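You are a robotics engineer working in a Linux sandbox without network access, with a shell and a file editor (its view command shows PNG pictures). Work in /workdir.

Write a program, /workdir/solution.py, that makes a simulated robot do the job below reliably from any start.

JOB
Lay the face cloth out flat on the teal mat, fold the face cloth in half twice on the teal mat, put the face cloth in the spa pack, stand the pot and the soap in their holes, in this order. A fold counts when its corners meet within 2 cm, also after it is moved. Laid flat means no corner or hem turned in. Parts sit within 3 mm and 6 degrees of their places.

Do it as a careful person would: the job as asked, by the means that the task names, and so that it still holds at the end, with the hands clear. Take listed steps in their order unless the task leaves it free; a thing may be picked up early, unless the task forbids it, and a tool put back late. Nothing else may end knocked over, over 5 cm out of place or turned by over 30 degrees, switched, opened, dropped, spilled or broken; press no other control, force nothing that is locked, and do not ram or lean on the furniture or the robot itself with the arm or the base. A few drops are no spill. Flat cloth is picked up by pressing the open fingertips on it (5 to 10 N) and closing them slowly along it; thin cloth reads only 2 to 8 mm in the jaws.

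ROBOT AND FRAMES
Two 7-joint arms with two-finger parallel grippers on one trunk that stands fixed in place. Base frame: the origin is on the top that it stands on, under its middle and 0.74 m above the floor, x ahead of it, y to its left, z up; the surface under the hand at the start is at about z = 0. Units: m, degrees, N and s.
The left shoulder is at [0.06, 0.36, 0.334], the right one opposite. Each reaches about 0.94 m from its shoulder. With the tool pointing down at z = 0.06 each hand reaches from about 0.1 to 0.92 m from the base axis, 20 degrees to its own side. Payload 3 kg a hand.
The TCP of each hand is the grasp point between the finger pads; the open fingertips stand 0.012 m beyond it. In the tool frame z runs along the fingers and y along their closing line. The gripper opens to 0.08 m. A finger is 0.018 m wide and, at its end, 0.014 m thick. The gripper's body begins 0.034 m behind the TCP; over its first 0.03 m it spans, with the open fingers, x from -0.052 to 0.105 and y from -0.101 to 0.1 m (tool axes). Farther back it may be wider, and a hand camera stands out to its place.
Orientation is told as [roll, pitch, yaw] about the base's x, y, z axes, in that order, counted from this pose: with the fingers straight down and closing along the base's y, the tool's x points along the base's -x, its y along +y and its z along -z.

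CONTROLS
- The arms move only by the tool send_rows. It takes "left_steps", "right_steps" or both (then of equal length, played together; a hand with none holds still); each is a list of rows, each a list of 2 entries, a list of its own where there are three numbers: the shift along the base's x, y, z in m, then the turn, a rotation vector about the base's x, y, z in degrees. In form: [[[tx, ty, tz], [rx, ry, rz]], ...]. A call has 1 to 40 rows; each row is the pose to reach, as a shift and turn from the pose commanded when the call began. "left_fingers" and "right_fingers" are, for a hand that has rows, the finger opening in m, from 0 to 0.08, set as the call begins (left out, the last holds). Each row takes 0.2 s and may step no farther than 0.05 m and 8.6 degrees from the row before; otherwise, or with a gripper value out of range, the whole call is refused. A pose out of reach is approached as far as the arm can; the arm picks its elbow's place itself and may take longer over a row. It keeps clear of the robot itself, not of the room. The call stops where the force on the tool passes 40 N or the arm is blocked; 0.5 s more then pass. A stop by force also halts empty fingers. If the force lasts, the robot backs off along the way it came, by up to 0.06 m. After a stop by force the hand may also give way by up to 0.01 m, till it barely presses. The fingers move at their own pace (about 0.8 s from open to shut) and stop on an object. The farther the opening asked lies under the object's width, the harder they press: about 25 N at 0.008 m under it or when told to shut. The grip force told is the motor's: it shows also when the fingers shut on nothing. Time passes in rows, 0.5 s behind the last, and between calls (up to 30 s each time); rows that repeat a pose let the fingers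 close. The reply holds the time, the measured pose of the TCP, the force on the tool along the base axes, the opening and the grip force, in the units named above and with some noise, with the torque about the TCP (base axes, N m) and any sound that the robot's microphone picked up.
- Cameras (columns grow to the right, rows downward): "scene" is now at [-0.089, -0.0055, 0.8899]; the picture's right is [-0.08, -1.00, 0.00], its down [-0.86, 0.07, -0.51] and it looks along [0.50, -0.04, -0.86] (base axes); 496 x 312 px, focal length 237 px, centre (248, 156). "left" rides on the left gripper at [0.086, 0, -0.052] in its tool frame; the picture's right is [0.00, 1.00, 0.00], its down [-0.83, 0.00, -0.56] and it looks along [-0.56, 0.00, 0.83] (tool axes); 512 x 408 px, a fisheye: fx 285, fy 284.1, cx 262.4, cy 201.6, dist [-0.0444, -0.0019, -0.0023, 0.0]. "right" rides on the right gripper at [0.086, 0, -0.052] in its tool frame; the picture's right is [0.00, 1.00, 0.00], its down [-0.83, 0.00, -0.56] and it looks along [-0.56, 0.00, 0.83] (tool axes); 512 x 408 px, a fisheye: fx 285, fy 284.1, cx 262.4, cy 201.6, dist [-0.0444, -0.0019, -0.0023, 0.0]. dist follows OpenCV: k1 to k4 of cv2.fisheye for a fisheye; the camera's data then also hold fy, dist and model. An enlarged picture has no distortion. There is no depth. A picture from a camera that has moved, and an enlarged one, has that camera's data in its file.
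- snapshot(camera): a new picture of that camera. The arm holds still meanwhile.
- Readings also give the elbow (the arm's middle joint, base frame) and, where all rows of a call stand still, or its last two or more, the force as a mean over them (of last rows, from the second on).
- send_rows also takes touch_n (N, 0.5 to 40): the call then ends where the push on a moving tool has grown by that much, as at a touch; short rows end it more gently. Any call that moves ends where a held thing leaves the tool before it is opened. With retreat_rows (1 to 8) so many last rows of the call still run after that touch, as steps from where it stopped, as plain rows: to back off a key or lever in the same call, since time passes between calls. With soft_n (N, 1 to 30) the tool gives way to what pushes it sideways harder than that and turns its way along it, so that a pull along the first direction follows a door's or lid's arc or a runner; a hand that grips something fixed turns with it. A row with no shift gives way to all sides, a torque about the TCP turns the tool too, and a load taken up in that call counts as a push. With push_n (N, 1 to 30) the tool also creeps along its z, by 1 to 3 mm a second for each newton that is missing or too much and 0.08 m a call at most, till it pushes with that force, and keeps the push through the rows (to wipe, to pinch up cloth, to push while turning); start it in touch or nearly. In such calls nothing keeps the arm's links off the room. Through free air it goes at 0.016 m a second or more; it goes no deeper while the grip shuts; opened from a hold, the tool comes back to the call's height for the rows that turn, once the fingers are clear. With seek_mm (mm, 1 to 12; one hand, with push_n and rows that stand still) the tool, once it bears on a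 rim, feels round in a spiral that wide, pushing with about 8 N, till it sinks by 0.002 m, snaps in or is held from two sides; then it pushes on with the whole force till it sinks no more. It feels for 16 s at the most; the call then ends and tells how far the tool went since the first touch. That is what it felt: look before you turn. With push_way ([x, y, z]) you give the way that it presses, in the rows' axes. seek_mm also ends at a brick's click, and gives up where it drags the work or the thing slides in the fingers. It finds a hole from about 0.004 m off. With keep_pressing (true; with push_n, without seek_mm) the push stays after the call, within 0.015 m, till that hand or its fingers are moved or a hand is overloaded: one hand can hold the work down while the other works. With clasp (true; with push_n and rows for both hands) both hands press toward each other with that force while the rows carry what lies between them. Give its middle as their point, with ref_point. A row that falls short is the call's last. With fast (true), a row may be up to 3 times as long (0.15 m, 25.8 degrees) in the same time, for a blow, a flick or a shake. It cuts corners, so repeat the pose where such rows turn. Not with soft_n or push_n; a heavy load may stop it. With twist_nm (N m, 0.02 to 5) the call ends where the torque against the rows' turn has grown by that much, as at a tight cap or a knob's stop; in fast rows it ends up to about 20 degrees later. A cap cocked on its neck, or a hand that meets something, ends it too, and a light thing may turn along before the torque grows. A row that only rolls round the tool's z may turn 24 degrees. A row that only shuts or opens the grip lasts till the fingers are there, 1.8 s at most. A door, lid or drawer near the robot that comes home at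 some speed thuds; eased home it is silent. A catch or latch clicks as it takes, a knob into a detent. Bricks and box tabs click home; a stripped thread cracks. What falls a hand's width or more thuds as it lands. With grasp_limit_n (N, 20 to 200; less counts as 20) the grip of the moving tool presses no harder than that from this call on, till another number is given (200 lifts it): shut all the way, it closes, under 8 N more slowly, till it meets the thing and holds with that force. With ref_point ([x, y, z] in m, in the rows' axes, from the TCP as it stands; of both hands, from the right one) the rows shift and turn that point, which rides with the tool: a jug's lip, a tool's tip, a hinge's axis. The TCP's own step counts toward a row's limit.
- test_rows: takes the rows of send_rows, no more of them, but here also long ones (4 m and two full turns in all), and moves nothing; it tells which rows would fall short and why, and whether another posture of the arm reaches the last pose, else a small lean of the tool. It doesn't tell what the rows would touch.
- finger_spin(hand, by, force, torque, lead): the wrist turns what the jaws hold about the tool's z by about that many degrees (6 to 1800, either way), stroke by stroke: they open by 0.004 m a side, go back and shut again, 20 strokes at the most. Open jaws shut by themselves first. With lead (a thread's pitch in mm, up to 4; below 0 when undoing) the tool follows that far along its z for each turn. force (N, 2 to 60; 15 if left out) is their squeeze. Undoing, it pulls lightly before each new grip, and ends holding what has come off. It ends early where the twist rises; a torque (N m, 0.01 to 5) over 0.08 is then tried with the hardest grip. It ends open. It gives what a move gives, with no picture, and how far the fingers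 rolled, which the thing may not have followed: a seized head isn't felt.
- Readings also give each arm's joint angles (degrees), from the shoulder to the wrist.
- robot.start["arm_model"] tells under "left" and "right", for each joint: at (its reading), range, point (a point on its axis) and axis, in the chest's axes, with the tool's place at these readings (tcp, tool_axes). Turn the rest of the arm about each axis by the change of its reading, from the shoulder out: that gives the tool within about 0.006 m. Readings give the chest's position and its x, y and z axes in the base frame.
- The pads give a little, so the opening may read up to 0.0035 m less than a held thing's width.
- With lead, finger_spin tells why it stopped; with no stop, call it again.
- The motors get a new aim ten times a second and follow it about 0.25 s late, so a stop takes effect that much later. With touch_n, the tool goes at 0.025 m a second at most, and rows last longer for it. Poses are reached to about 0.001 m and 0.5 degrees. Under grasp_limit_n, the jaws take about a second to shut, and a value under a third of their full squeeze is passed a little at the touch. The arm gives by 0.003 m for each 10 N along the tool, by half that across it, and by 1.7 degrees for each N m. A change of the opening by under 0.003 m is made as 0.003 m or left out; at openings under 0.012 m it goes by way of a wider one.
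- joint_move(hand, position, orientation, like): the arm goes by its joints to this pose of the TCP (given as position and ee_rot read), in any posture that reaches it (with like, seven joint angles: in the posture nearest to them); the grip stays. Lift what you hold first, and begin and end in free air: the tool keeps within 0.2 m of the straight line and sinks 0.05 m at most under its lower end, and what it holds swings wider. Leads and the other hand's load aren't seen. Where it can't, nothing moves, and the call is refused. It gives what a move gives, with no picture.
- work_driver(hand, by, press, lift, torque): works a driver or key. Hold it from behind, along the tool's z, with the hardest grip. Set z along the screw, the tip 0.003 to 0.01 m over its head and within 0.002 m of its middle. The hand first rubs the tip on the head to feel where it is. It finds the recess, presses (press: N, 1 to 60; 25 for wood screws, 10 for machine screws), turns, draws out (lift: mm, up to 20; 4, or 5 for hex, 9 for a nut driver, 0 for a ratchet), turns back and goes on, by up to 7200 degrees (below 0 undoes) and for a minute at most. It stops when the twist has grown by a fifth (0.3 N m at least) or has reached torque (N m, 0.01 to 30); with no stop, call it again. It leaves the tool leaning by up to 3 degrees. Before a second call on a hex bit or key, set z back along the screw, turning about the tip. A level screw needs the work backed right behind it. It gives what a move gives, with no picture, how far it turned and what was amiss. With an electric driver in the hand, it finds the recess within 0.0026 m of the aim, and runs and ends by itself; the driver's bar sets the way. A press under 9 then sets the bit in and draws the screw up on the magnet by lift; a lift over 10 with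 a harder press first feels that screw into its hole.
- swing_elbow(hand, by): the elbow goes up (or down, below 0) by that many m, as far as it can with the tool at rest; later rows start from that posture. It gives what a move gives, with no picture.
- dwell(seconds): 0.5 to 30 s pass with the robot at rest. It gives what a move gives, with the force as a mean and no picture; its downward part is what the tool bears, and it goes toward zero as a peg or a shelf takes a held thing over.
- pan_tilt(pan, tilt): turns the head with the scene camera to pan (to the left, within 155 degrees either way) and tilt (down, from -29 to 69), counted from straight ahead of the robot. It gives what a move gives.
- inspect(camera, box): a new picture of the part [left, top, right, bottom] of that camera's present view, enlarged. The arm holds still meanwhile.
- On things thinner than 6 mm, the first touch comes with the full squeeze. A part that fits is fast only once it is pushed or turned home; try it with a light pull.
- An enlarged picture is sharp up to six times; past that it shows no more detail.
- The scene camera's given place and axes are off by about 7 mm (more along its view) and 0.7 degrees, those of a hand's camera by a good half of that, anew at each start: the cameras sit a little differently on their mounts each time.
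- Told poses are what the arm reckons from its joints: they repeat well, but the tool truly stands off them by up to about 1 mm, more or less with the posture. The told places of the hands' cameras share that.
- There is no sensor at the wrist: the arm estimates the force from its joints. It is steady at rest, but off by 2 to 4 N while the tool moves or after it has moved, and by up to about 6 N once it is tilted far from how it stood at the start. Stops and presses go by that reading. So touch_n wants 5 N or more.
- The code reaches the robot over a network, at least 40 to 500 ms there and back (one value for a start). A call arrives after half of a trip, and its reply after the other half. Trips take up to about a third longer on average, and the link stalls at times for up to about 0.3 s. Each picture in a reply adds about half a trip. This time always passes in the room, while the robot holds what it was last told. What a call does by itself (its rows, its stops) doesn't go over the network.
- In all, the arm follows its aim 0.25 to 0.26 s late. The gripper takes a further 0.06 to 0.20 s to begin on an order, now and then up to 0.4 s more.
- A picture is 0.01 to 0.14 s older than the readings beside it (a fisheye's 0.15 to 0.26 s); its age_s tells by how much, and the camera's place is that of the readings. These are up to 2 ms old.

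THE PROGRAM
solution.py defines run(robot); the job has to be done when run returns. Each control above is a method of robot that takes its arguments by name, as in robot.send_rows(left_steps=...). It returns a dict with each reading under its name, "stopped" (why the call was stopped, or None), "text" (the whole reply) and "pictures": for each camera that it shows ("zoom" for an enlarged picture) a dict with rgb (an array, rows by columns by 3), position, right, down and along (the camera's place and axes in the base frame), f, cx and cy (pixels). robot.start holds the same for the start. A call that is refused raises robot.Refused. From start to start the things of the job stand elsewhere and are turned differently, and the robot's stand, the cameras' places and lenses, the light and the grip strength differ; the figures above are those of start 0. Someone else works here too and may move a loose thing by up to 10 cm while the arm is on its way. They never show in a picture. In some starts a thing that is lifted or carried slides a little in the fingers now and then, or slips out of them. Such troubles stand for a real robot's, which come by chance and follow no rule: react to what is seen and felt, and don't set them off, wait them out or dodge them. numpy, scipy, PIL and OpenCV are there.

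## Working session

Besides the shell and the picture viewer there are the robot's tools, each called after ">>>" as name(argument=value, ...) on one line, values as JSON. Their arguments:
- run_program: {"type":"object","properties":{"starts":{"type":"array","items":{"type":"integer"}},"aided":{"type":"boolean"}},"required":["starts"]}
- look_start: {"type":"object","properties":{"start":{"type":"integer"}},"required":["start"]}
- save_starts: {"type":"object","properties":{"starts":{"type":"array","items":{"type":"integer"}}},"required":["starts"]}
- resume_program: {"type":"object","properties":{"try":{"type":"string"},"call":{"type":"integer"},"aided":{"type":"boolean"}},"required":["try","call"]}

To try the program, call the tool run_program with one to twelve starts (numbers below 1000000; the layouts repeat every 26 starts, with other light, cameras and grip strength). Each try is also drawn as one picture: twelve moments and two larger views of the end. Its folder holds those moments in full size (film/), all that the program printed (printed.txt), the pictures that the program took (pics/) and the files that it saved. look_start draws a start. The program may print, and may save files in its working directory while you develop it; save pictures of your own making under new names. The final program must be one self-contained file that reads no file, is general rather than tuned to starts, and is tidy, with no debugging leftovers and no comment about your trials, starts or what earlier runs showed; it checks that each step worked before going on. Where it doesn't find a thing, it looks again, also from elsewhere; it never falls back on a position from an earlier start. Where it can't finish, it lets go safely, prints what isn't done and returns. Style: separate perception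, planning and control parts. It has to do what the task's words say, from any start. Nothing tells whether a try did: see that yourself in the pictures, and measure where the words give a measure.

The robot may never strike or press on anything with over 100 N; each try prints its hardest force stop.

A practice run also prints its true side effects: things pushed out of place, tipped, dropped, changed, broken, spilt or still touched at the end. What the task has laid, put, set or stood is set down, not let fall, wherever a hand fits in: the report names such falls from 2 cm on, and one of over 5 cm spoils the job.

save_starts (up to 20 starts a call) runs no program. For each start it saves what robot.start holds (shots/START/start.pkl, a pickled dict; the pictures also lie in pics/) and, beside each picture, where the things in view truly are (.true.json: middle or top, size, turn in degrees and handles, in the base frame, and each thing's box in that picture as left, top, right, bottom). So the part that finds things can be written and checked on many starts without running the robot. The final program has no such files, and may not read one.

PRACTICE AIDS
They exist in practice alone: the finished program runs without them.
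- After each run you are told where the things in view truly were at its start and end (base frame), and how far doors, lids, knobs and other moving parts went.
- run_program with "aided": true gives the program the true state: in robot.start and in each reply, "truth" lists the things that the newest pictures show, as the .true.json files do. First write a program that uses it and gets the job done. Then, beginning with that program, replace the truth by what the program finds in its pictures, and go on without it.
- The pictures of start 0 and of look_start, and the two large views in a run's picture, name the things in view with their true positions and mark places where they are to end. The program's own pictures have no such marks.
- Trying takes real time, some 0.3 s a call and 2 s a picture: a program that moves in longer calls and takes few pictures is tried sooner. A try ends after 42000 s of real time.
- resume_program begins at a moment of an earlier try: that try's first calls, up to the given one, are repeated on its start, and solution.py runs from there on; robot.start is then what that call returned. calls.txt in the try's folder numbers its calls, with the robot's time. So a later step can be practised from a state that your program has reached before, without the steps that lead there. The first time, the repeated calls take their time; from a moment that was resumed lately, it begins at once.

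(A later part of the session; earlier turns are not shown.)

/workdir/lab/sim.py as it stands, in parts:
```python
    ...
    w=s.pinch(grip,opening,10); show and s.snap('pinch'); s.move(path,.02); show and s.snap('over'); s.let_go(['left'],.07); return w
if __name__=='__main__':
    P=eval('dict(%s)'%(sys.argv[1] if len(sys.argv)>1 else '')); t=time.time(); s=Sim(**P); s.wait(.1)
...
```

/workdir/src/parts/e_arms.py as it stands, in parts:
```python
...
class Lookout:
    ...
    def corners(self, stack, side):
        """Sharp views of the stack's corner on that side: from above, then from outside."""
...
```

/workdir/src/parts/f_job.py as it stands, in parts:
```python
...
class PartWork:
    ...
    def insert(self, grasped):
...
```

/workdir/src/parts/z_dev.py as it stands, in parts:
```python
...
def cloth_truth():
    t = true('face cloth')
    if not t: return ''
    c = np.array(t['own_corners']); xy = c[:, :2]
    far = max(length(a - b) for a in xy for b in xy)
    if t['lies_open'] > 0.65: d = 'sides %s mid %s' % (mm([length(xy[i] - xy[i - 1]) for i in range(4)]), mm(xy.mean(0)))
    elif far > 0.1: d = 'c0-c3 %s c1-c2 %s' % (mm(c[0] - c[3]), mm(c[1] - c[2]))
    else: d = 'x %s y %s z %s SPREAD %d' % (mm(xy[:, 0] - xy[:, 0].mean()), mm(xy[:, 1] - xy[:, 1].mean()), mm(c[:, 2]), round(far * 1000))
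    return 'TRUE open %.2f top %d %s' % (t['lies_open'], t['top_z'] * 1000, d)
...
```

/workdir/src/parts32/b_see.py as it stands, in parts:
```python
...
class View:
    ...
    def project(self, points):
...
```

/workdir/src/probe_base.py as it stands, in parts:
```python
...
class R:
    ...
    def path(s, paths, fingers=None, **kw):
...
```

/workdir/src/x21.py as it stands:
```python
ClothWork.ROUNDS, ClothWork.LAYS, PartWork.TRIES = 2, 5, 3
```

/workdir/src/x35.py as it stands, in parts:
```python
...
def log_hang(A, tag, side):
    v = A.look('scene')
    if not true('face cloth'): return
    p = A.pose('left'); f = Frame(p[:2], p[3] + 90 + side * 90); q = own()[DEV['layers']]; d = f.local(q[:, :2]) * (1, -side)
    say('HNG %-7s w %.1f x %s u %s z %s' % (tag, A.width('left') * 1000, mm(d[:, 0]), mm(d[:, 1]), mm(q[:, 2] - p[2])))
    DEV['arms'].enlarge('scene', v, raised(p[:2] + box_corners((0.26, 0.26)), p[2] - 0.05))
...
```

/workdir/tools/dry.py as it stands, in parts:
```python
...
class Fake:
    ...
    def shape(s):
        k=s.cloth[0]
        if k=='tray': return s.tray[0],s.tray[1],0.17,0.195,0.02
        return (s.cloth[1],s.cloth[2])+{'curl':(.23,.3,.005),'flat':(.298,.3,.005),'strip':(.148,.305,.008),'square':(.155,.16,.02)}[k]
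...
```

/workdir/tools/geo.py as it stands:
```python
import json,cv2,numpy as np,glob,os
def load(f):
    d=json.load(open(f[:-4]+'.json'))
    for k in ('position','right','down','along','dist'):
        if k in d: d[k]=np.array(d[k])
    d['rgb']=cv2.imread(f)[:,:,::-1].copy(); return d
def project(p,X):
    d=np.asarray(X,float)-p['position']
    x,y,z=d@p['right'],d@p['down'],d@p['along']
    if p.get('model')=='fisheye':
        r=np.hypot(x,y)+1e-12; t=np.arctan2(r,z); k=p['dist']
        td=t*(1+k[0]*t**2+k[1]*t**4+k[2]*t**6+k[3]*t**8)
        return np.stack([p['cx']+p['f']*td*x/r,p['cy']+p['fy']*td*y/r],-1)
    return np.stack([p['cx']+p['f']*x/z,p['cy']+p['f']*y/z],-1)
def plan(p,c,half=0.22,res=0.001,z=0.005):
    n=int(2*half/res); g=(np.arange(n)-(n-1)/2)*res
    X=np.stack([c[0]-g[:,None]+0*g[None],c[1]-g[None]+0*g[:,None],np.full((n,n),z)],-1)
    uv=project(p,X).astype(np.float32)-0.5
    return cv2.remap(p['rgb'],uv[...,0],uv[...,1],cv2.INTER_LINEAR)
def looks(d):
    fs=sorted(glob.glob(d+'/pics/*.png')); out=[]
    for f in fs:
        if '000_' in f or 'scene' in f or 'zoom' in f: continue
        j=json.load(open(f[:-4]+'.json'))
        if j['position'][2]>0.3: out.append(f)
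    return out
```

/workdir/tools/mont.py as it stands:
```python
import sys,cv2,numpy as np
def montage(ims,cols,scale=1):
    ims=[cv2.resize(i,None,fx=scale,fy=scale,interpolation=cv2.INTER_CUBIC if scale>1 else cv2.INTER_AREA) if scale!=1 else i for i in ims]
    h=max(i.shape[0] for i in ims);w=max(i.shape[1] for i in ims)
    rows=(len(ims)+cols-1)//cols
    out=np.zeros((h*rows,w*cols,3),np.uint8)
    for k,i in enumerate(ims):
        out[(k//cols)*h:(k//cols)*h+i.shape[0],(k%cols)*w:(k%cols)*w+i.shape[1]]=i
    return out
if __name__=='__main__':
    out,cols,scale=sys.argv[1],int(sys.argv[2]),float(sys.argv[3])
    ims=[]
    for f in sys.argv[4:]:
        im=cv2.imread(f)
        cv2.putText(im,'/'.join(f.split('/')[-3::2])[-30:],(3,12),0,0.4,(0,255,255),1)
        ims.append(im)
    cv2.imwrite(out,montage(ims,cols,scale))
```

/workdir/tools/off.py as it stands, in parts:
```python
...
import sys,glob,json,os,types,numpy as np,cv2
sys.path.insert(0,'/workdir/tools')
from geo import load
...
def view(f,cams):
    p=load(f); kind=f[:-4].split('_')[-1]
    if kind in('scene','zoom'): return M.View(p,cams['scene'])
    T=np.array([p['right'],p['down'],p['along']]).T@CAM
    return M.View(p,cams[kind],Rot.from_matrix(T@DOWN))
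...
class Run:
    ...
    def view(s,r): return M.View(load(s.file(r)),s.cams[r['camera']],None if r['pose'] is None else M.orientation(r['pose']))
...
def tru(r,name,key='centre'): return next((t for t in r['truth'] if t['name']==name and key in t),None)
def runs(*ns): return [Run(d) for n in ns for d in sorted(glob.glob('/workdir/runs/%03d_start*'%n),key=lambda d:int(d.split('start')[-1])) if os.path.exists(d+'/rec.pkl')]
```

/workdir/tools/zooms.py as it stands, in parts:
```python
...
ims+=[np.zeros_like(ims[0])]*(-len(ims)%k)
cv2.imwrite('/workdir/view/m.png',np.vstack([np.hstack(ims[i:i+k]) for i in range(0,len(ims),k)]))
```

```bash
cd /workdir; grep -l bias src/*.py; grep -il "bias" runs/*/log.txt runs/*/printed.txt 2>/dev/null | sed 's/_start.*//' | sort | uniq -c; for d in runs/02[1-7]_start* runs/031_start*; do grep -A8 -E "VAR.*bias" $d/log.txt | grep -E "VAR|STR|RES fold1|pinch" | sed "s/^.\{12\}/${d#runs/} /" | cut -c1-210; done | head -130
```

```text
src/common.py
src/p9.py
src/x26.py
src/x27.py
src/x31.py
      5 runs/026
     12 runs/027
026_start26 VAR hang_fold lane 40 bias -8
026_start26 VAR top_pair open 50 push 10 w 14.3 then 13.9 z [8, 7, 24, 35]
026_start28 VAR hang_fold lane 70 bias -8
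026_start28 VAR top_pair open 44 push 10 w 8.3 then 7.2 z [7, 6, 17, 29]
026_start28 VAR nudge shift [-6, -10]
026_start30 VAR hang_fold lane 40 bias -8
026_start30 VAR top_pair open 50 push 7 w 14.6 then 14.3 z [30, 24, 25, 34]
026_start33 VAR hang_fold lane 70 bias -8
026_start33 VAR top_pair open 44 push 7 w 8.8 then 8.2 z [3, 9, 18, 26]
026_start33 VAR nudge shift [-4, -8]
026_start38 VAR hang_fold lane 70 bias -8
026_start38 VAR top_pair open 44 push 10 w 8.6 then 8.4 z [5, 3, 21, 38]
026_start38 VAR nudge shift [8, -10]
027_start52 VAR fold1 2301 skew seen -7 true -8 bias moving/still [-3.  3.] sweep 28
027_start52 pinch l [508, 24, 16] w4.4 g21 r [511, -239, 16] w4.6 g21
027_start52 RES fold1 size [312, 155] area 0.485 ledge x+ 4 y- 7 y+ 0 w [150, 149] TRUE open 0.52 top 18 c0-c3 [-3, 304, -7] c1-c2 [0, 302, 0]
027_start52 STR 2301 top 18 side -1 moving [-9, 9] still [-6, 11] tip errors [3, 0] [1, 1]
027_start52 VAR fold2 sweep 0
027_start52 VAR fold1 2103 skew seen -6 true -4 bias moving/still [3.  4.5] sweep 32
027_start52 pinch l [517, 31, 17] w4.1 g21 r [506, -231, 16] w4.8 g21
027_start52 RES fold1 size [309, 155] area 0.490 ledge x+ 4 y- 12 y+ 0 w [145, 149] TRUE open 0.52 top 21 c0-c3 [17, 28, 18] c1-c2 [7, 9, 3]
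027_start52 STR 2103 top 21 side -1 moving [-7, 9] still [-18, 28] tip errors [2, -2] [2, 1]
027_start52 VAR fold2 sweep 40
027_start53 VAR fold1 1230 skew seen 3 true 3 bias moving/still [0. 3.] sweep 28
027_start53 pinch l [486, 133, 16] w4.3 g32 r [501, -128, 17] w4.3 g32
027_start53 RES fold1 size [307, 166] area 0.508 ledge x+ 0 y- 0 y+ 9 w [151, 153] TRUE open 0.54 top 18 c0-c3 [-9, 5, 1] c1-c2 [-15, 3, 0]
027_start53 STR 1230 top 18 side 1 moving [-9, 5] still [-15, 3] tip errors [4, 0] [4, 0]
027_start53 VAR fold2 sweep 40
027_start53 VAR fold1 0321 skew seen -15 true -13 bias moving/still [-3.  3.] sweep 28
027_start53 pinch l [518, 136, 16] w4.6 g32 r [497, -124, 16] w4.1 g32
027_start53 RES fold1 size [310, 164] area 0.511 ledge x+ 0 y- 11 y+ 0 w [153, 146] TRUE open 0.54 top 17 c0-c3 [-13, -11, 0] c1-c2 [-13, -8, -3]
027_start53 STR 0321 top 17 side -1 moving [-13, 11] still [-13, 8] tip errors [3, 0] [3, 1]
027_start53 VAR fold2 sweep 0
027_start54 VAR fold1 1230 skew seen 4 true 5 bias moving/still [3. 3.] sweep 0
027_start54 pinch l [488, 82, 16] w4.5 g26 r [489, -176, 17] w4.3 g26
027_start54 RES fold1 size [305, 163] area 0.504 ledge x+ 0 y- 0 y+ 4 w [149, 150] TRUE open 0.54 top 25 c0-c3 [-8, 4, -4] c1-c2 [-10, 2, -2]
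027_start54 STR 1230 top 25 side 1 moving [-8, 4] still [-10, 2] tip errors [2, 0] [5, 0]
027_start54 VAR fold2 sweep 0
027_start55 VAR fold1 1230 skew seen 2 true 2 bias moving/still [-3.   4.5] sweep 0
027_start55 pinch l [476, 132, 16] w4.5 g28 r [491, -127, 16] w4.5 g28
027_start55 RES fold1 size [307, 163] area 0.512 ledge x+ 0 y- 0 y+ 7 w [148, 151] TRUE open 0.54 top 22 c0-c3 [-14, 6, -2] c1-c2 [-12, 4, -5]
027_start55 STR 1230 top 22 side 1 moving [-14, 6] still [-12, 4] tip errors [2, 0] [2, -1]
027_start55 VAR fold2 sweep 40
027_start56 VAR fold1 1230 skew seen 7 true 10 bias moving/still [0.  4.5] sweep 32
027_start56 pinch l [487, 134, 16] w4.3 g37 r [503, -126, 16] w4.3 g37
027_start56 RES fold1 size [311, 165] area 0.515 ledge x+ 0 y- 0 y+ 10 w [150, 153] TRUE open 0.54 top 18 c0-c3 [-10, 10, -1] c1-c2 [-14, 5, 0]
027_start56 STR 1230 top 18 side 1 moving [-10, 10] still [-14, 5] tip errors [4, 0] [3, -1]
027_start56 VAR fold2 sweep 0
027_start56 VAR fold1 0123 skew seen -15 true -12 bias moving/still [-3.   4.5] sweep 32
027_start56 pinch l [520, 131, 17] w4.0 g37 r [499, -130, 16] w4.0 g37
027_start56 RES fold1 size [315, 164] area 0.505 ledge x+ 0 y- 11 y+ 0 w [150, 149] TRUE open 0.54 top 19 c0-c3 [0, -303, 2] c1-c2 [4, -302, 0]
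027_start56 STR 0123 top 19 side -1 moving [-13, 12] still [-9, 11] tip errors [4, 0] [0, 0]
027_start56 VAR fold2 sweep 40
027_start57 VAR fold1 1230 skew seen 3 true 4 bias moving/still [3.  4.5] sweep 32
027_start57 pinch l [496, 128, 16] w4.4 g29 r [503, -135, 16] w4.0 g29
027_start57 RES fold1 size [314, 165] area 0.505 ledge x+ 0 y- 0 y+ 14 w [150, 144] TRUE open 0.54 top 18 c0-c3 [-6, 13, -2] c1-c2 [1, 12, -2]
027_start57 STR 1230 top 18 side 1 moving [-6, 13] still [1, 12] tip errors [3, 1] [3, -1]
027_start57 VAR fold2 sweep 40
027_start57 VAR fold1 1032 skew seen 2 true 3 bias moving/still [0.  4.5] sweep 28
027_start57 pinch l [506, 128, 16] w4.4 g29 r [512, -130, 16] w4.2 g30
027_start57 RES fold1 size [311, 157] area 0.488 ledge x+ 0 y- 4 y+ 7 w [149, 151] TRUE open 0.52 top 16 c0-c3 [1, -302, -3] c1-c2 [0, -300, 0]
027_start57 STR 1032 top 16 side 1 moving [-9, 6] still [-10, 8] tip errors [1, 2] [0, 1]
027_start57 VAR fold2 sweep 0
027_start58 VAR fold1 3012 skew seen 13 true 14 bias moving/still [-3.  3.] sweep 28
027_start58 pinch l [494, 121, 16] w4.3 g42 r [502, -141, 16] w4.1 g42
027_start58 RES fold1 size [312, 155] area 0.493 ledge x+ 5 y- 0 y+ 11 w [150, 150] TRUE open 0.53 top 17 c0-c3 [17, -12, 3] c1-c2 [12, -11, 5]
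027_start58 STR 3012 top 17 side 1 moving [-12, 11] still [-17, 12] tip errors [1, 1] [0, 0]
027_start58 VAR fold2 sweep 0
027_start58 VAR fold1 2301 skew seen -9 true -6 bias moving/still [3.  4.5] sweep 32
027_start58 pinch l [500, 123, 16] w3.0 g15 r [490, -138, 16] w4.1 g42
027_start58 RES fold1 size [314, 160] area 0.481 ledge x+ 10 y- 11 y+ 0 w [142, 148] TRUE open 0.52 top 24 c0-c3 [-26, 302, 1] c1-c2 [-14, 299, -1]
027_start58 STR 2301 top 24 side -1 moving [-6, 12] still [5, 15] tip errors [-1, -2] [-1, -2]
027_start58 VAR fold2 sweep 40
027_start59 VAR fold1 2301 skew seen -6 true -5 bias moving/still [0. 3.] sweep 32
027_start59 pinch l [502, 131, 16] w4.3 g32 r [495, -128, 15] w4.2 g32
027_start59 RES fold1 size [312, 153] area 0.492 ledge x+ 0 y- 7 y+ 0 w [150, 149] TRUE open 0.52 top 18 c0-c3 [4, 304, -13] c1-c2 [1, 300, 0]
027_start59 STR 2301 top 18 side -1 moving [-10, 7] still [-13, 11] tip errors [0, -3] [1, -3]
027_start59 VAR fold2 sweep 40
027_start59 VAR fold1 3210 skew seen 9 true 7 bias moving/still [-3.  3.] sweep 28
027_start59 pinch l [483, 120, 16] w4.2 g32 r [490, -140, 16] w4.5 g32
027_start59 RES fold1 size [315, 164] area 0.503 ledge x+ 0 y- 0 y+ 7 w [149, 152] TRUE open 0.53 top 17 c0-c3 [-4, 303, 2] c1-c2 [-3, 302, 1]
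027_start59 STR 3210 top 17 side 1 moving [-10, 9] still [-9, 8] tip errors [1, -1] [1, -1]
027_start59 VAR fold2 sweep 0
027_start60 VAR fold1 2103 skew seen -10 true -8 bias moving/still [3. 3.] sweep 0
027_start60 pinch l [501, 125, 16] w4.4 g30 r [491, -135, 16] w4.4 g30
027_start60 RES fold1 size [308, 154] area 0.491 ledge x+ 4 y- 7 y+ 0 w [149, 149] TRUE open 0.52 top 17 c0-c3 [13, 7, 8] c1-c2 [6, 4, 4]
027_start60 STR 2103 top 17 side -1 moving [-6, 4] still [-13, 7] tip errors [1, -1] [0, -2]
027_start60 VAR fold2 sweep 0
027_start60 VAR fold1 0321 skew seen -5 true -3 bias moving/still [0. 3.] sweep 28
027_start60 pinch l [488, 132, 16] w4.6 g30 r [466, -128, 16] w4.4 g30
027_start60 RES fold1 size [311, 162] area 0.500 ledge x+ 0 y- 12 y+ 0 w [147, 149] TRUE open 0.54 top 17 c0-c3 [-9, -11, 0] c1-c2 [1, -10, -5]
027_start60 STR 0321 top 17 side -1 moving [-9, 11] still [1, 10] tip errors [3, 1] [3, 2]
027_start60 VAR fold2 sweep 40
027_start60 VAR fold1 2103 skew seen -14 true -12 bias moving/still [-3.  3.] sweep 28
027_start60 pinch l [494, 130, 16] w4.4 g30 r [483, -129, 16] w4.6 g30
027_start60 RES fold1 size [312, 156] area 0.493 ledge x+ 4 y- 9 y+ 0 w [150, 150] TRUE open 0.53 top 16 c0-c3 [12, 11, 7] c1-c2 [9, 10, 7]
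027_start60 STR 2103 top 16 side -1 moving [-9, 10] still [-12, 11] tip errors [1, -1] [0, 0]
027_start60 VAR fold2 sweep 0
027_start61 VAR fold1 1230 skew seen 0 true 2 bias moving/still [-3.   4.5] sweep 0
027_start61 pinch l [492, 127, 17] w4.2 g30 r [495, -133, 16] w4.6 g30
027_start61 RES fold1 size [311, 162] area 0.512 ledge x+ 0 y- 0 y+ 11 w [150, 150] TRUE open 0.54 top 19 c0-c3 [-9, 10, -5] c1-c2 [-9, 9, -5]
027_start61 STR 1230 top 19 side 1 moving [-9, 10] still [-9, 9] tip errors [2, -1] [2, 0]
027_start61 VAR fold2 sweep 40
027_start61 VAR fold1 0321 skew seen -11 true -10 bias moving/still [3. 3.] sweep 0
027_start61 pinch l [489, 112, 16] w4.2 g30 r [496, -147, 16] w4.6 g30
027_start61 RES fold1 size [306, 163] area 0.512 ledge x+ 0 y- 7 y+ 0 w [153, 149] TRUE open 0.54 top 18 c0-c3 [-8, -8, -7] c1-c2 [-13, -6, 0]
027_start61 STR 0321 top 18 side -1 moving [-8, 8] still [-13, 6] tip errors [3, 2] [3, 5]
027_start61 VAR fold2 sweep 0
027_start62 VAR fold1 1230 skew seen 5 true 9 bias moving/still [0.  4.5] sweep 32
027_start62 pinch l [487, 132, 16] w4.6 g23 r [506, -130, 16] w4.6 g23
027_start62 RES fold1 size [312, 161] area 0.510 ledge x+ 0 y- 0 y+ 15 w [151, 148] TRUE open 0.53 top 17 c0-c3 [-6, 16, -11] c1-c2 [0, 12, -3]
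027_start62 STR 1230 top 17 side 1 moving [-5, 16] still [1, 12] tip errors [2, 1] [1, -2]
027_start62 VAR fold2 sweep 0
027_start62 VAR fold1 1032 skew seen 13 true 13 bias moving/still [-3.   4.5] sweep 32
027_start62 pinch l [510, 128, 16] w4.6 g23 r [521, -132, 16] w4.6 g23
027_start62 RES fold1 size [315, 156] area 0.495 ledge x+ 0 y- 4 y+ 10 w [150, 152] TRUE open 0.52 top 19 c0-c3 [1, -303, 1] c1-c2 [0, -302, 0]
027_start62 STR 1032 top 19 side 1 moving [-10, 11] still [-11, 12] tip errors [1, 2] [1, 1]
027_start62 VAR fold2 sweep 40
027_start64 VAR fold1 1230 skew seen 4 true 2 bias moving/still [3.  4.5] sweep 32
027_start64 pinch l [484, 128, 16] w4.7 g27 r [499, -136, 16] w4.7 g27
027_start64 RES fold1 size [313, 162] area 0.512 ledge x+ 0 y- 0 y+ 12 w [150, 151] TRUE open 0.54 top 19 c0-c3 [-8, 9, 1] c1-c2 [-6, 9, -4]
027_start64 STR 1230 top 19 side 1 moving [-8, 9] still [-6, 9] tip errors [2, 2] [1, -1]
027_start64 VAR fold2 sweep 40
027_start64 VAR fold1 1230 skew seen 5 true 4 bias moving/still [0.  4.5] sweep 32
027_start64 pinch l [516, 138, 16] w4.3 g27 r [508, -125, 16] w4.3 g27
027_start64 RES fold1 size [315, 160] area 0.505 ledge x+ 0 y- 0 y+ 12 w [149, 150] TRUE open 0.54 top 20 c0-c3 [-9, 12, -1] c1-c2 [-5, 10, -4]
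027_start64 STR 1230 top 20 side 1 moving [-9, 12] still [-5, 10] tip errors [0, 0] [0, -1]
027_start64 VAR fold2 sweep 0
```

```bash
cd /workdir; grep -n -E "VAR" src/x21.py src/x22.py src/x26.py src/x31.py | cut -c1-240; for d in runs/026_start* runs/031_start*; do grep -E "VAR fold1|STR|VAR hang1|VAR f1" $d/log.txt | sed "s/^.\{12\}/${d#runs/} /" | cut -c1-170; done | head -90
```

```text
src/x22.py:15:    say('VAR tilt', tilt)
src/x26.py:47:        say('VAR trim L', mm(L), 'open', mm(opening), 'push', push, 'lift', mm(lift), 'gain', gain, 'w', np.round(np.array(w) * 1000, 1), 'shift', [mm(v) for v in shift.values()])
src/x26.py:61:        say('VAR turn_over sign', sign, 'open', mm(opening), 'over', mm(over), 'short', mm(short))
src/x26.py:91:        say('VAR fold_under sign', sign, 'open', mm(opening), 'tail', mm(tail), 'lane', mm(lane), 'back', mm(back))
src/x26.py:100:        say('VAR hang_fold lane', mm(lane), 'bias', mm(bias))
src/x26.py:114:            say('VAR top_pair open', mm(opening), 'push', push, 'w %.1f then %.1f' % (w * 1000, A.width('left') * 1000), 'z', mm(z))
src/x26.py:121:            shift = q[:2].mean(0) - q[2:].mean(0); say('VAR nudge shift', mm(s.M @ shift * (1, s.side)))
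src/x26.py:127:        say('VAR tent at', mm(at), 'open', mm(opening), 'push', push, 'turn', turn, 'w %.1f' % (A.width('left') * 1000))
src/x31.py:31:            say('VAR fold1', name, 'skew seen', mm(skew(flat[1])), 'true', mm(skew(c[:, :2])), 'lean', lean)
src/x31.py:36:            DEV['layers'] = order[::side]; DEV['brush'] = (k // 3) % 3 != 2; say('VAR fold2 brush', DEV['brush'])
src/x31.py:44:                say('VAR stow rep', rep, 'along', mm(along), 'inset', mm(inset), 'slew', mm(slew), 'side', side)
026_start26 STR hang     order 1230 top 18 left [-8, 7] right [-13, 4] yaw 0 len [303, 300]
026_start26 STR trim     order 1230 top 17 left [-8, 6] right [-12, 4] yaw -1 len [301, 299]
026_start26 STR hang     order 1032 top 23 left [-12, 6] right [-17, 8] yaw -0 len [299, 301]
026_start26 STR trim     order 1032 top 25 left [-14, 7] right [-17, 9] yaw -1 len [299, 301]
026_start26 STR trim     order 1032 top 25 left [-15, 7] right [-13, 10] yaw -1 len [298, 301]
026_start26 STR hang     order 3210 top 33 left [-9, 6] right [-9, 9] yaw -0 len [300, 303]
026_start26 STR trim     order 3210 top 24 left [-9, 7] right [-5, 7] yaw -0 len [298, 298]
026_start27 STR hang     order 3012 top 18 left [-8, 0] right [-12, 2] yaw -1 len [300, 302]
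026_start27 STR trim     order 3012 top 18 left [-9, 0] right [-12, 1] yaw -1 len [296, 297]
026_start27 STR trim     order 3012 top 40 left [1, 24] right [32, 11] yaw -8 len [300, 287]
026_start28 STR hang     order 1230 top 19 left [-9, 4] right [-17, 4] yaw 1 len [301, 301]
026_start28 STR trim     order 1230 top 18 left [-10, 5] right [-16, 2] yaw -0 len [301, 298]
026_start28 STR unfolded order 3012 top 50 left [27, -95] right [-13, -15] yaw 19 len [34, 110]
026_start28 STR hang     order 0123 top 30 left [-9, -6] right [-18, -8] yaw -1 len [301, 299]
026_start29 STR hang     order 3210 top 29 left [-14, 6] right [-12, 5] yaw 1 len [301, 300]
026_start29 STR trim     order 3210 top 29 left [-12, 6] right [-14, 6] yaw 0 len [301, 301]
026_start30 STR hang     order 1230 top 19 left [-12, 6] right [-12, 3] yaw 1 len [303, 300]
026_start30 STR trim     order 1230 top 18 left [-13, 6] right [-13, 3] yaw 1 len [302, 299]
026_start30 STR hang     order 1230 top 18 left [-6, 4] right [-14, 5] yaw 1 len [300, 301]
026_start30 STR trim     order 1230 top 17 left [-5, 4] right [-13, 4] yaw 1 len [300, 300]
026_start30 STR trim     order 1230 top 18 left [-7, 4] right [-12, 6] yaw 0 len [297, 299]
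026_start31 STR hang     order 1230 top 28 left [-11, 4] right [-12, 1] yaw 0 len [302, 299]
026_start31 STR trim     order 1230 top 29 left [-12, 4] right [-15, 2] yaw 0 len [301, 299]
026_start31 STR trim     order 1230 top 29 left [-12, 4] right [-14, 2] yaw -1 len [301, 299]
026_start31 STR hang     order 0321 top 19 left [-18, -6] right [-8, -9] yaw 1 len [302, 299]
026_start31 STR trim     order 0321 top 19 left [-15, -6] right [-9, -9] yaw 2 len [302, 299]
026_start32 STR hang     order 1230 top 21 left [-20, 4] right [-13, 4] yaw 1 len [300, 300]
026_start32 STR trim     order 1230 top 18 left [-19, 5] right [-13, 4] yaw 1 len [300, 299]
026_start32 STR hang     order 1230 top 18 left [-7, 1] right [-14, -1] yaw -0 len [302, 300]
026_start32 STR unfolded order 3012 top 35 left [8, 15] right [-46, 121] yaw 2 len [30, 122]
026_start33 STR hang     order 0123 top 39 left [-13, -4] right [-14, -8] yaw -0 len [303, 299]
026_start33 STR hang     order 2103 top 17 left [-15, -3] right [-10, 0] yaw 0 len [298, 301]
026_start33 STR trim     order 2103 top 18 left [-16, -3] right [-10, -2] yaw 1 len [296, 297]
026_start33 STR hang     order 0123 top 30 left [1, -10] right [-14, -12] yaw 0 len [301, 299]
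026_start33 STR trim     order 0123 top 19 left [1, -9] right [-16, -12] yaw 1 len [302, 299]
026_start33 STR trim     order 0123 top 20 left [2, -8] right [-15, -12] yaw 2 len [301, 297]
026_start34 STR hang     order 1230 top 18 left [-9, 2] right [-15, 2] yaw 0 len [301, 301]
026_start34 STR trim     order 1230 top 18 left [-9, 2] right [-15, 0] yaw -0 len [301, 299]
026_start34 STR hang     order 0123 top 31 left [-9, -6] right [-13, -8] yaw -0 len [303, 301]
026_start34 STR trim     order 0123 top 22 left [-9, -6] right [-13, -9] yaw 1 len [303, 300]
026_start34 STR trim     order 0123 top 20 left [-11, -6] right [-13, -9] yaw 1 len [302, 299]
026_start34 STR unfolded order 0123 top 35 left [-13, -21] right [18, 33] yaw -1 len [218, 273]
026_start34 STR trim     order 0123 top 28 left [-11, -21] right [2, 40] yaw 1 len [218, 279]
026_start35 STR hang     order 1230 top 17 left [-2, 2] right [-7, 2] yaw 0 len [302, 302]
026_start36 STR hang     order 1230 top 21 left [-10, 5] right [-14, 4] yaw 1 len [301, 300]
026_start36 STR trim     order 1230 top 33 left [56, -4] right [-17, 1] yaw 2 len [288, 293]
026_start36 STR hang     order 1230 top 18 left [-8, 2] right [-14, -1] yaw 0 len [302, 299]
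026_start36 STR hang     order 3012 top 18 left [-11, 5] right [-12, 7] yaw 0 len [299, 301]
026_start36 STR trim     order 3012 top 36 left [-14, 18] right [34, 22] yaw -3 len [296, 300]
026_start38 STR hang     order 1230 top 20 left [-7, 5] right [-14, 3] yaw 0 len [302, 300]
026_start38 STR hang     order 2103 top 17 left [-15, -5] right [-8, -9] yaw -0 len [301, 297]
026_start38 STR trim     order 2103 top 35 left [32, -14] right [13, -25] yaw 7 len [291, 280]
026_start38 STR hang     order 2301 top 33 left [-11, -8] right [-12, -7] yaw -0 len [300, 301]
026_start38 STR trim     order 2301 top 34 left [-7, -8] right [-11, -9] yaw -0 len [301, 300]
026_start38 STR trim     order 2301 top 35 left [14, -11] right [9, -26] yaw 2 len [291, 276]
031_start78 VAR fold1 1230 skew seen 5 true 5 lean 30
031_start78 STR 1230 lean 30 top 18 side 1 moving [-11, 6] still [-12, 6]
031_start78 VAR fold1 0321 skew seen -7 true -7 lean 60
031_start78 STR 0321 lean 60 top 17 side -1 moving [1, 4] still [-12, 3]
031_start79 VAR fold1 1230 skew seen -4 true -1 lean 45
031_start79 STR 1230 lean 45 top 17 side -1 moving [-12, -1] still [-10, -4]
031_start79 VAR fold1 2301 skew seen -9 true -9 lean 30
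031_start79 STR 2301 lean 30 top 18 side -1 moving [-11, 11] still [-7, 12]
031_start80 VAR fold1 1230 skew seen 9 true 8 lean 60
031_start80 STR 1230 lean 60 top 20 side 1 moving [6, 10] still [2, 7]
031_start80 VAR fold1 2103 skew seen -4 true -7 lean 45
031_start80 STR 2103 lean 45 top 16 side -1 moving [-10, 10] still [-6, 12]
031_start81 VAR fold1 0123 skew seen -9 true -8 lean 30
031_start81 STR 0123 lean 30 top 17 side -1 moving [-9, 12] still [-5, 6]
031_start81 VAR fold1 0123 skew seen -12 true -13 lean 60
031_start81 STR 0123 lean 60 top 19 side -1 moving [-6, 12] still [-9, 11]
031_start82 VAR fold1 1230 skew seen 9 true 8 lean 45
031_start82 STR 1230 lean 45 top 17 side 1 moving [-4, 7] still [-13, 4]
031_start83 VAR fold1 1230 skew seen 8 true 6 lean 60
031_start83 STR 1230 lean 60 top 18 side 1 moving [6, 4] still [-13, 7]
031_start83 VAR fold1 0321 skew seen -7 true -6 lean 45
031_start83 STR 0321 lean 45 top 17 side -1 moving [-9, 12] still [-7, 15]
031_start84 VAR fold1 0123 skew seen -1 true 0 lean 30
031_start84 STR 0123 lean 30 top 17 side 1 moving [-7, 0] still [-5, -3]
031_start84 VAR fold1 3012 skew seen 10 true 10 lean 60
031_start84 STR 3012 lean 60 top 18 side 1 moving [-13, 22] still [20, 27]
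031_start85 VAR fold1 1230 skew seen 1 true 7 lean 30
031_start85 STR 1230 lean 30 top 21 side 1 moving [-9, 15] still [-4, 13]
031_start86 VAR fold1 1230 skew seen 3 true 2 lean 60
031_start86 STR 1230 lean 60 top 18 side 1 moving [-20, 4] still [-9, 4]
031_start86 VAR fold1 3210 skew seen 5 true 4 lean 45
031_start86 STR 3210 lean 45 top 18 side 1 moving [0, 7] still [-1, 6]
031_start87 VAR fold1 1230 skew seen 2 true 1 lean 30
031_start87 STR 1230 lean 30 top 18 side 1 moving [-10, 8] still [2, 10]
031_start87 VAR fold1 3210 skew seen 7 true 6 lean 60
```

```bash
cd /workdir; grep -n "bias" src/p9.py src/common.py src/x31.py src/x27.py src/parts21/*.py src/parts26/*.py | cut -c1-260; ls runs | sed 's/_start.*//' | uniq -c | tr '\n' ';'; for r in 017 018 019 020; do for d in runs/${r}_start*; do grep -hE "fold1|FOLD1|hang" $d/log.txt $d/printed.txt 2>/dev/null | sed "s/^/${d#runs/} /" | cut -c1-200; done; done | head -60
```

```text
src/p9.py:11:    c,t=fold1(robot,r,yc,c,xe=0.45,**[{},dict(roll=40),dict(bias=0.009),{}][k%4])
src/common.py:48:def fold1(robot,r,yc,c,w=0.04,zr=0.028,bias=0.0,xe=0.44,roll=0):
src/common.py:50:    pl=a-e*0.018+n*bias; pr=b+e*0.018+n*bias; sep=np.linalg.norm(pl-pr); m=(pl+pr)/2
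src/x31.py:30:            biases = (-0.003, 0.0035); lean = (30, 45, 60)[k % 3]
src/x31.py:32:            strip = self.fold_once(*flat, biases[::side], lean)
src/x27.py:22:            biases = ((-0.003, 0.0, 0.003)[k % 3], (0.003, 0.0045)[k // 3 % 2]); sweep = (0.028, 0.0, 0.032)[(k // 2) % 3] if name in ('1230', '3012', '2103', '0321') else (0.028, 0.032)[k % 2]
src/x27.py:23:            say('VAR fold1', name, 'skew seen', mm(skew(flat[1])), 'true', mm(skew(c[:, :2])), 'bias moving/still', np.array(biases) * 1000, 'sweep', mm(sweep))
src/x27.py:24:            strip = self.fold_once(*flat, biases[::sign], sweep)
src/parts26/d_plan.py:190:def first_fold(outline, corners, site, bias=0.001):
src/parts26/d_plan.py:196:        middle = frame.world(local[local[:, 1] * side > 0].mean(0) + (bias, -side * 0.018))
      1 002;      1 003;      1 004;      1 005;      1 006;      2 007;      6 008;      1 009;      1 010;      8 011;     11 012;     12 013;     12 015;     12 016;     12 017;     12 018;     12 019;      1 020;     12 021;     12 022;      1 023;      1 024;      1 025;     12 026;     12 027;      1 028;      1 029;      1 030;     12 031;     12 032;      1 033;     12 034;     12 035;017_start106 fold1 t 78.9 cloth [[0.584, 0.101, 0.007], [0.571, -0.195, 0.003], [0.585, -0.2, 0.003], [0.59, 0.095, 0.006]] 0.54 0.018
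017_start106 RES fold1 0.54 0.018 [-6.  6.  1.] [-14.   5.   0.]
017_start106 hang cloth ([[0.57, 0.126, 0.283], [0.56, 0.075, 0.025], [0.597, 0.039, 0.041], [0.57, 0.124, 0.292]], 0.1, 0.306)
017_start106 RES hang (0.055, 0.003, 0.05, 0.045) [[41, 30, -11], [31, -21, -269], [68, -57, -253], [41, 28, -2]]
017_start106 hang cloth ([[0.574, -0.002, 0.202], [0.565, 0.002, 0.18], [0.6, 0.006, 0.194], [0.586, -0.001, 0.216]], 0.15, 0.241)
017_start11 fold1 t 83.4 cloth [[0.374, 0.005, 0.003], [0.588, -0.14, 0.003], [0.568, -0.174, 0.038], [0.652, 0.079, 0.003]] 0.57 0.038
017_start11 RES fold1 0.57 0.038 [-278.  -74.    0.] [ 20.  34. -35.]
017_start11 hang cloth ([[0.506, 0.139, 0.042], [0.504, 0.14, 0.072], [0.523, 0.12, 0.094], [0.558, 0.133, 0.062]], 0.16, 0.276)
017_start11 RES hang (0.07, 0.012, 0.06, 0.055) [[-12, -8, -238], [-14, -7, -208], [5, -27, -186], [40, -14, -218]]
017_start11 hang cloth ([[0.439, 0.027, 0.026], [0.506, 0.111, 0.007], [0.533, 0.068, 0.003], [0.584, 0.04, 0.195]], 0.18, 0.223)
017_start12 fold1 t 84.5 cloth [[0.574, 0.159, 0.005], [0.575, -0.141, 0.003], [0.589, -0.143, 0.005], [0.582, 0.151, 0.005]] 0.55 0.018
017_start12 RES fold1 0.55 0.018 [-8.  8.  0.] [-14.   2.  -2.]
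017_start12 hang cloth ([[0.573, 0.161, 0.301], [0.555, 0.126, 0.02], [0.556, 0.09, 0.028], [0.584, 0.156, 0.308]], 0.1, 0.321)
017_start12 RES hang (0.05, -0.004, 0.06, 0.04) [[54, 15, -5], [37, -20, -286], [38, -56, -278], [66, 10, 2]]
017_start12 hang cloth ([[0.542, 0.061, 0.202], [0.541, 0.061, 0.19], [0.566, 0.056, 0.18], [0.555, 0.057, 0.214]], 0.13, 0.242)
017_start2 fold1 t 97.6 cloth [[0.571, 0.109, 0.006], [0.571, -0.193, 0.003], [0.583, -0.197, 0.003], [0.581, 0.103, 0.007]] 0.54 0.02
017_start2 RES fold1 0.54 0.02 [-10.   6.  -1.] [-12.   4.   0.]
017_start2 hang cloth ([[0.57, 0.126, 0.28], [0.562, 0.137, 0.028], [0.585, 0.113, 0.044], [0.575, 0.122, 0.284]], 0.11, 0.306)
017_start2 RES hang (0.055, 0.003, 0.075, 0.045) [[66, 29, -14], [58, 40, -266], [81, 16, -250], [71, 25, -11]]
017_start2 hang cloth ([[0.555, -0.004, 0.198], [0.562, 0.001, 0.167], [0.594, -0.011, 0.177], [0.57, -0.002, 0.202]], 0.14, 0.242)
017_start28 fold1 t 83.4 cloth [[0.57, 0.108, 0.005], [0.569, -0.192, 0.003], [0.585, -0.196, 0.003], [0.579, 0.104, 0.005]] 0.56 0.019
017_start28 RES fold1 0.56 0.019 [-9.  4.  0.] [-16.   4.   0.]
017_start28 hang cloth ([[0.55, 0.137, 0.244], [0.56, 0.101, 0.028], [0.583, 0.086, 0.035], [0.565, 0.139, 0.252]], 0.09, 0.297)
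017_start28 RES hang (0.055, 0.012, 0.075, 0.055) [[47, 41, -42], [57, 5, -258], [80, -10, -251], [62, 43, -34]]
017_start28 hang cloth ([[0.542, -0.023, 0.199], [0.555, -0.01, 0.175], [0.576, -0.013, 0.166], [0.551, -0.014, 0.2]], 0.14, 0.248)
017_start31 fold1 t 99.3 cloth [[0.567, 0.159, 0.005], [0.562, -0.139, 0.003], [0.582, -0.144, 0.003], [0.579, 0.155, 0.007]] 0.56 0.021
017_start31 RES fold1 0.56 0.021 [-12.   4.  -2.] [-20.   5.   0.]
017_start31 hang cloth ([[0.567, 0.172, 0.274], [0.585, 0.184, 0.037], [0.596, 0.133, 0.041], [0.567, 0.184, 0.287]], 0.1, 0.303)
017_start31 RES hang (0.065, 0.003, 0.05, 0.045) [[39, 26, -16], [57, 38, -254], [68, -13, -249], [39, 38, -4]]
017_start31 hang cloth ([[0.585, 0.037, 0.206], [0.595, 0.093, 0.006], [0.63, 0.07, 0.003], [0.584, 0.048, 0.212]], 0.17, 0.234)
017_start38 fold1 t 82.1 cloth [[0.568, 0.153, 0.006], [0.564, -0.147, 0.003], [0.581, -0.152, 0.003], [0.577, 0.148, 0.003]] 0.56 0.018
017_start38 RES fold1 0.56 0.018 [-9.  5.  3.] [-17.   5.   0.]
017_start38 hang cloth ([[0.55, 0.178, 0.295], [0.566, 0.162, 0.032], [0.575, 0.117, 0.036], [0.563, 0.184, 0.291]], 0.1, 0.313)
017_start38 RES hang (0.06, -0.004, 0.06, 0.045) [[31, 33, -6], [47, 17, -269], [56, -28, -265], [44, 39, -10]]
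017_start38 hang cloth ([[0.57, 0.04, 0.189], [0.564, 0.032, 0.178], [0.597, 0.034, 0.182], [0.581, 0.049, 0.198]], 0.14, 0.233)
017_start5 fold1 t 72.5 cloth [[0.567, 0.159, 0.005], [0.57, -0.143, 0.003], [0.586, -0.145, 0.007], [0.581, 0.155, 0.004]] 0.54 0.021
017_start5 RES fold1 0.54 0.021 [-14.   4.   1.] [-16.   2.  -4.]
017_start5 hang cloth ([[0.574, 0.165, 0.25], [0.573, 0.114, 0.034], [0.606, 0.095, 0.048], [0.58, 0.169, 0.254]], 0.12, 0.295)
017_start5 RES hang (0.055, 0.012, 0.05, 0.055) [[45, 19, -36], [44, -32, -252], [78, -51, -238], [51, 23, -32]]
017_start5 hang cloth ([[0.59, 0.008, 0.199], [0.585, 0.06, 0.003], [0.633, 0.027, 0.005], [0.604, 0.012, 0.206]], 0.14, 0.24)
017_start57 fold1 t 79.2 cloth [[0.596, 0.147, 0.01], [0.578, -0.152, 0.003], [0.57, -0.154, 0.008], [0.571, 0.148, 0.009]] 0.52 0.019
017_start57 RES fold1 0.52 0.019 [25. -1.  1.] [ 8.  2. -5.]
017_start57 hang cloth ([[0.589, 0.162, 0.291], [0.587, 0.167, 0.016], [0.597, 0.125, 0.038], [0.563, 0.157, 0.279]], 0.11, 0.305)
017_start57 RES hang (0.05, 0.003, 0.035, 0.045) [[46, 16, -7], [44, 21, -282], [54, -21, -260], [20, 11, -19]]
017_start57 hang cloth ([[0.615, 0.054, 0.221], [0.566, 0.122, 0.003], [0.605, 0.083, 0.003], [0.58, 0.066, 0.219]], 0.18, 0.237)
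017_start63 fold1 t 90.2 cloth [[0.571, 0.158, 0.007], [0.572, -0.143, 0.003], [0.587, -0.147, 0.006], [0.582, 0.154, 0.006]] 0.54 0.019
017_start63 RES fold1 0.54 0.019 [-11.   4.   1.] [-15.   4.  -3.]
017_start63 hang cloth ([[0.574, 0.17, 0.277], [0.568, 0.135, 0.025], [0.584, 0.086, 0.041], [0.579, 0.166, 0.282]], 0.09, 0.304)
017_start63 RES hang (0.048, 0.008, 0.06, 0.045) [[55, 23, -17], [49, -12, -269], [65, -61, -254], [60, 19, -13]]
017_start63 hang cloth ([[0.564, 0.02, 0.213], [0.571, 0.048, 0.188], [0.52, 0.101, 0.006], [0.566, 0.018, 0.234]], 0.16, 0.234)
017_start80 fold1 t 91.4 cloth [[0.597, 0.104, 0.008], [0.594, -0.194, 0.004], [0.572, -0.201, 0.008], [0.574, 0.098, 0.01]] 0.53 0.032
017_start80 RES fold1 0.53 0.032 [23.  6. -2.] [22.  7. -4.]
017_start80 hang cloth ([[0.577, 0.134, 0.277], [0.568, 0.077, 0.019], [0.584, 0.052, 0.047], [0.554, 0.132, 0.285]], 0.09, 0.303)
017_start80 RES hang (0.065, 0.003, 0.075, 0.055) [[72, 38, -14], [63, -19, -272], [79, -44, -244], [49, 36, -6]]
017_start80 hang cloth ([[0.575, 0.021, 0.204], [0.546, 0.067, 0.006], [0.584, 0.026, 0.003], [0.547, 0.02, 0.203]], 0.17, 0.231)
017_start83 fold1 t 75.8 cloth [[0.571, 0.161, 0.006], [0.57, -0.141, 0.003], [0.585, -0.144, 0.003], [0.58, 0.157, 0.004]] 0.54 0.018
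017_start83 RES fold1 0.54 0.018 [-9.  4.  2.] [-15.   3.   0.]
017_start83 hang cloth ([[0.576, 0.164, 0.249], [0.565, 0.129, 0.031], [0.608, 0.114, 0.043], [0.577, 0.168, 0.258]], 0.1, 0.298)
017_start83 RES hang (0.06, 0.01, 0.035, 0.055) [[33, 18, -38], [22, -17, -256], [65, -32, -244], [34, 22, -29]]
017_start83 hang cloth ([[0.589, -0.005, 0.202], [0.576, 0.127, 0.003], [0.596, 0.077, 0.003], [0.597, -0.002, 0.216]], 0.25, 0.221)
```

```bash
cd /workdir; cat > tools/corners.py <<'E'
"""corners.py RUN START,START [mat|pack]: the corner zooms, one row a stack, with the true corners."""
import sys; sys.path.insert(0,'/workdir/tools')
from off import *
def samples(*ns):
    for R in runs(*ns):
        for note in R.notes or []:
            if note['kind']!='corners' or note.get('count')!=4: continue
            zs=[r for r in R.rec if r['n']<=note['n'] and r['control']=='inspect'][-4:]
            t=next((tru(r,'face cloth') for r in zs if tru(r,'face cloth')),None)
            if t is None: continue
            yield R,note,zs,np.array(t['own_corners'])[note['layers']]
if __name__=='__main__':
    want=[int(s) for s in sys.argv[2].split(',')]; rows=[]
    for R,note,zs,q in samples(int(sys.argv[1])):
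        if R.start not in want or (len(sys.argv)>3 and (note['top']>0.025)!=(sys.argv[3]=='pack')): continue
        for r in zs:
            v=R.view(r); im=np.asarray(v.picture['rgb'],np.uint8)[...,::-1]; im=np.clip((im.astype(float)-20)*1.25,0,255).astype(np.uint8)
            for i,p in enumerate(v.project(q)): cv2.circle(im,tuple(int(x) for x in p),3,[(255,0,0),(0,255,0),(0,255,255),(255,255,255)][i],-1)
            cv2.putText(im,'%d %s'%(R.start,im.shape[:2]),(3,20),0,0.6,(0,255,255),2); s=400/max(im.shape[:2]); rows.append(cv2.resize(im,None,fx=s,fy=s,interpolation=cv2.INTER_AREA))
    cv2.imwrite('/workdir/view/m.png',montage(rows,4))
E
python3 tools/corners.py 35 158,160,161,166 mat; cp view/m.png view/m1.png; python3 tools/corners.py 35 156,158,161,166 pack
```

```text
(no output)
```

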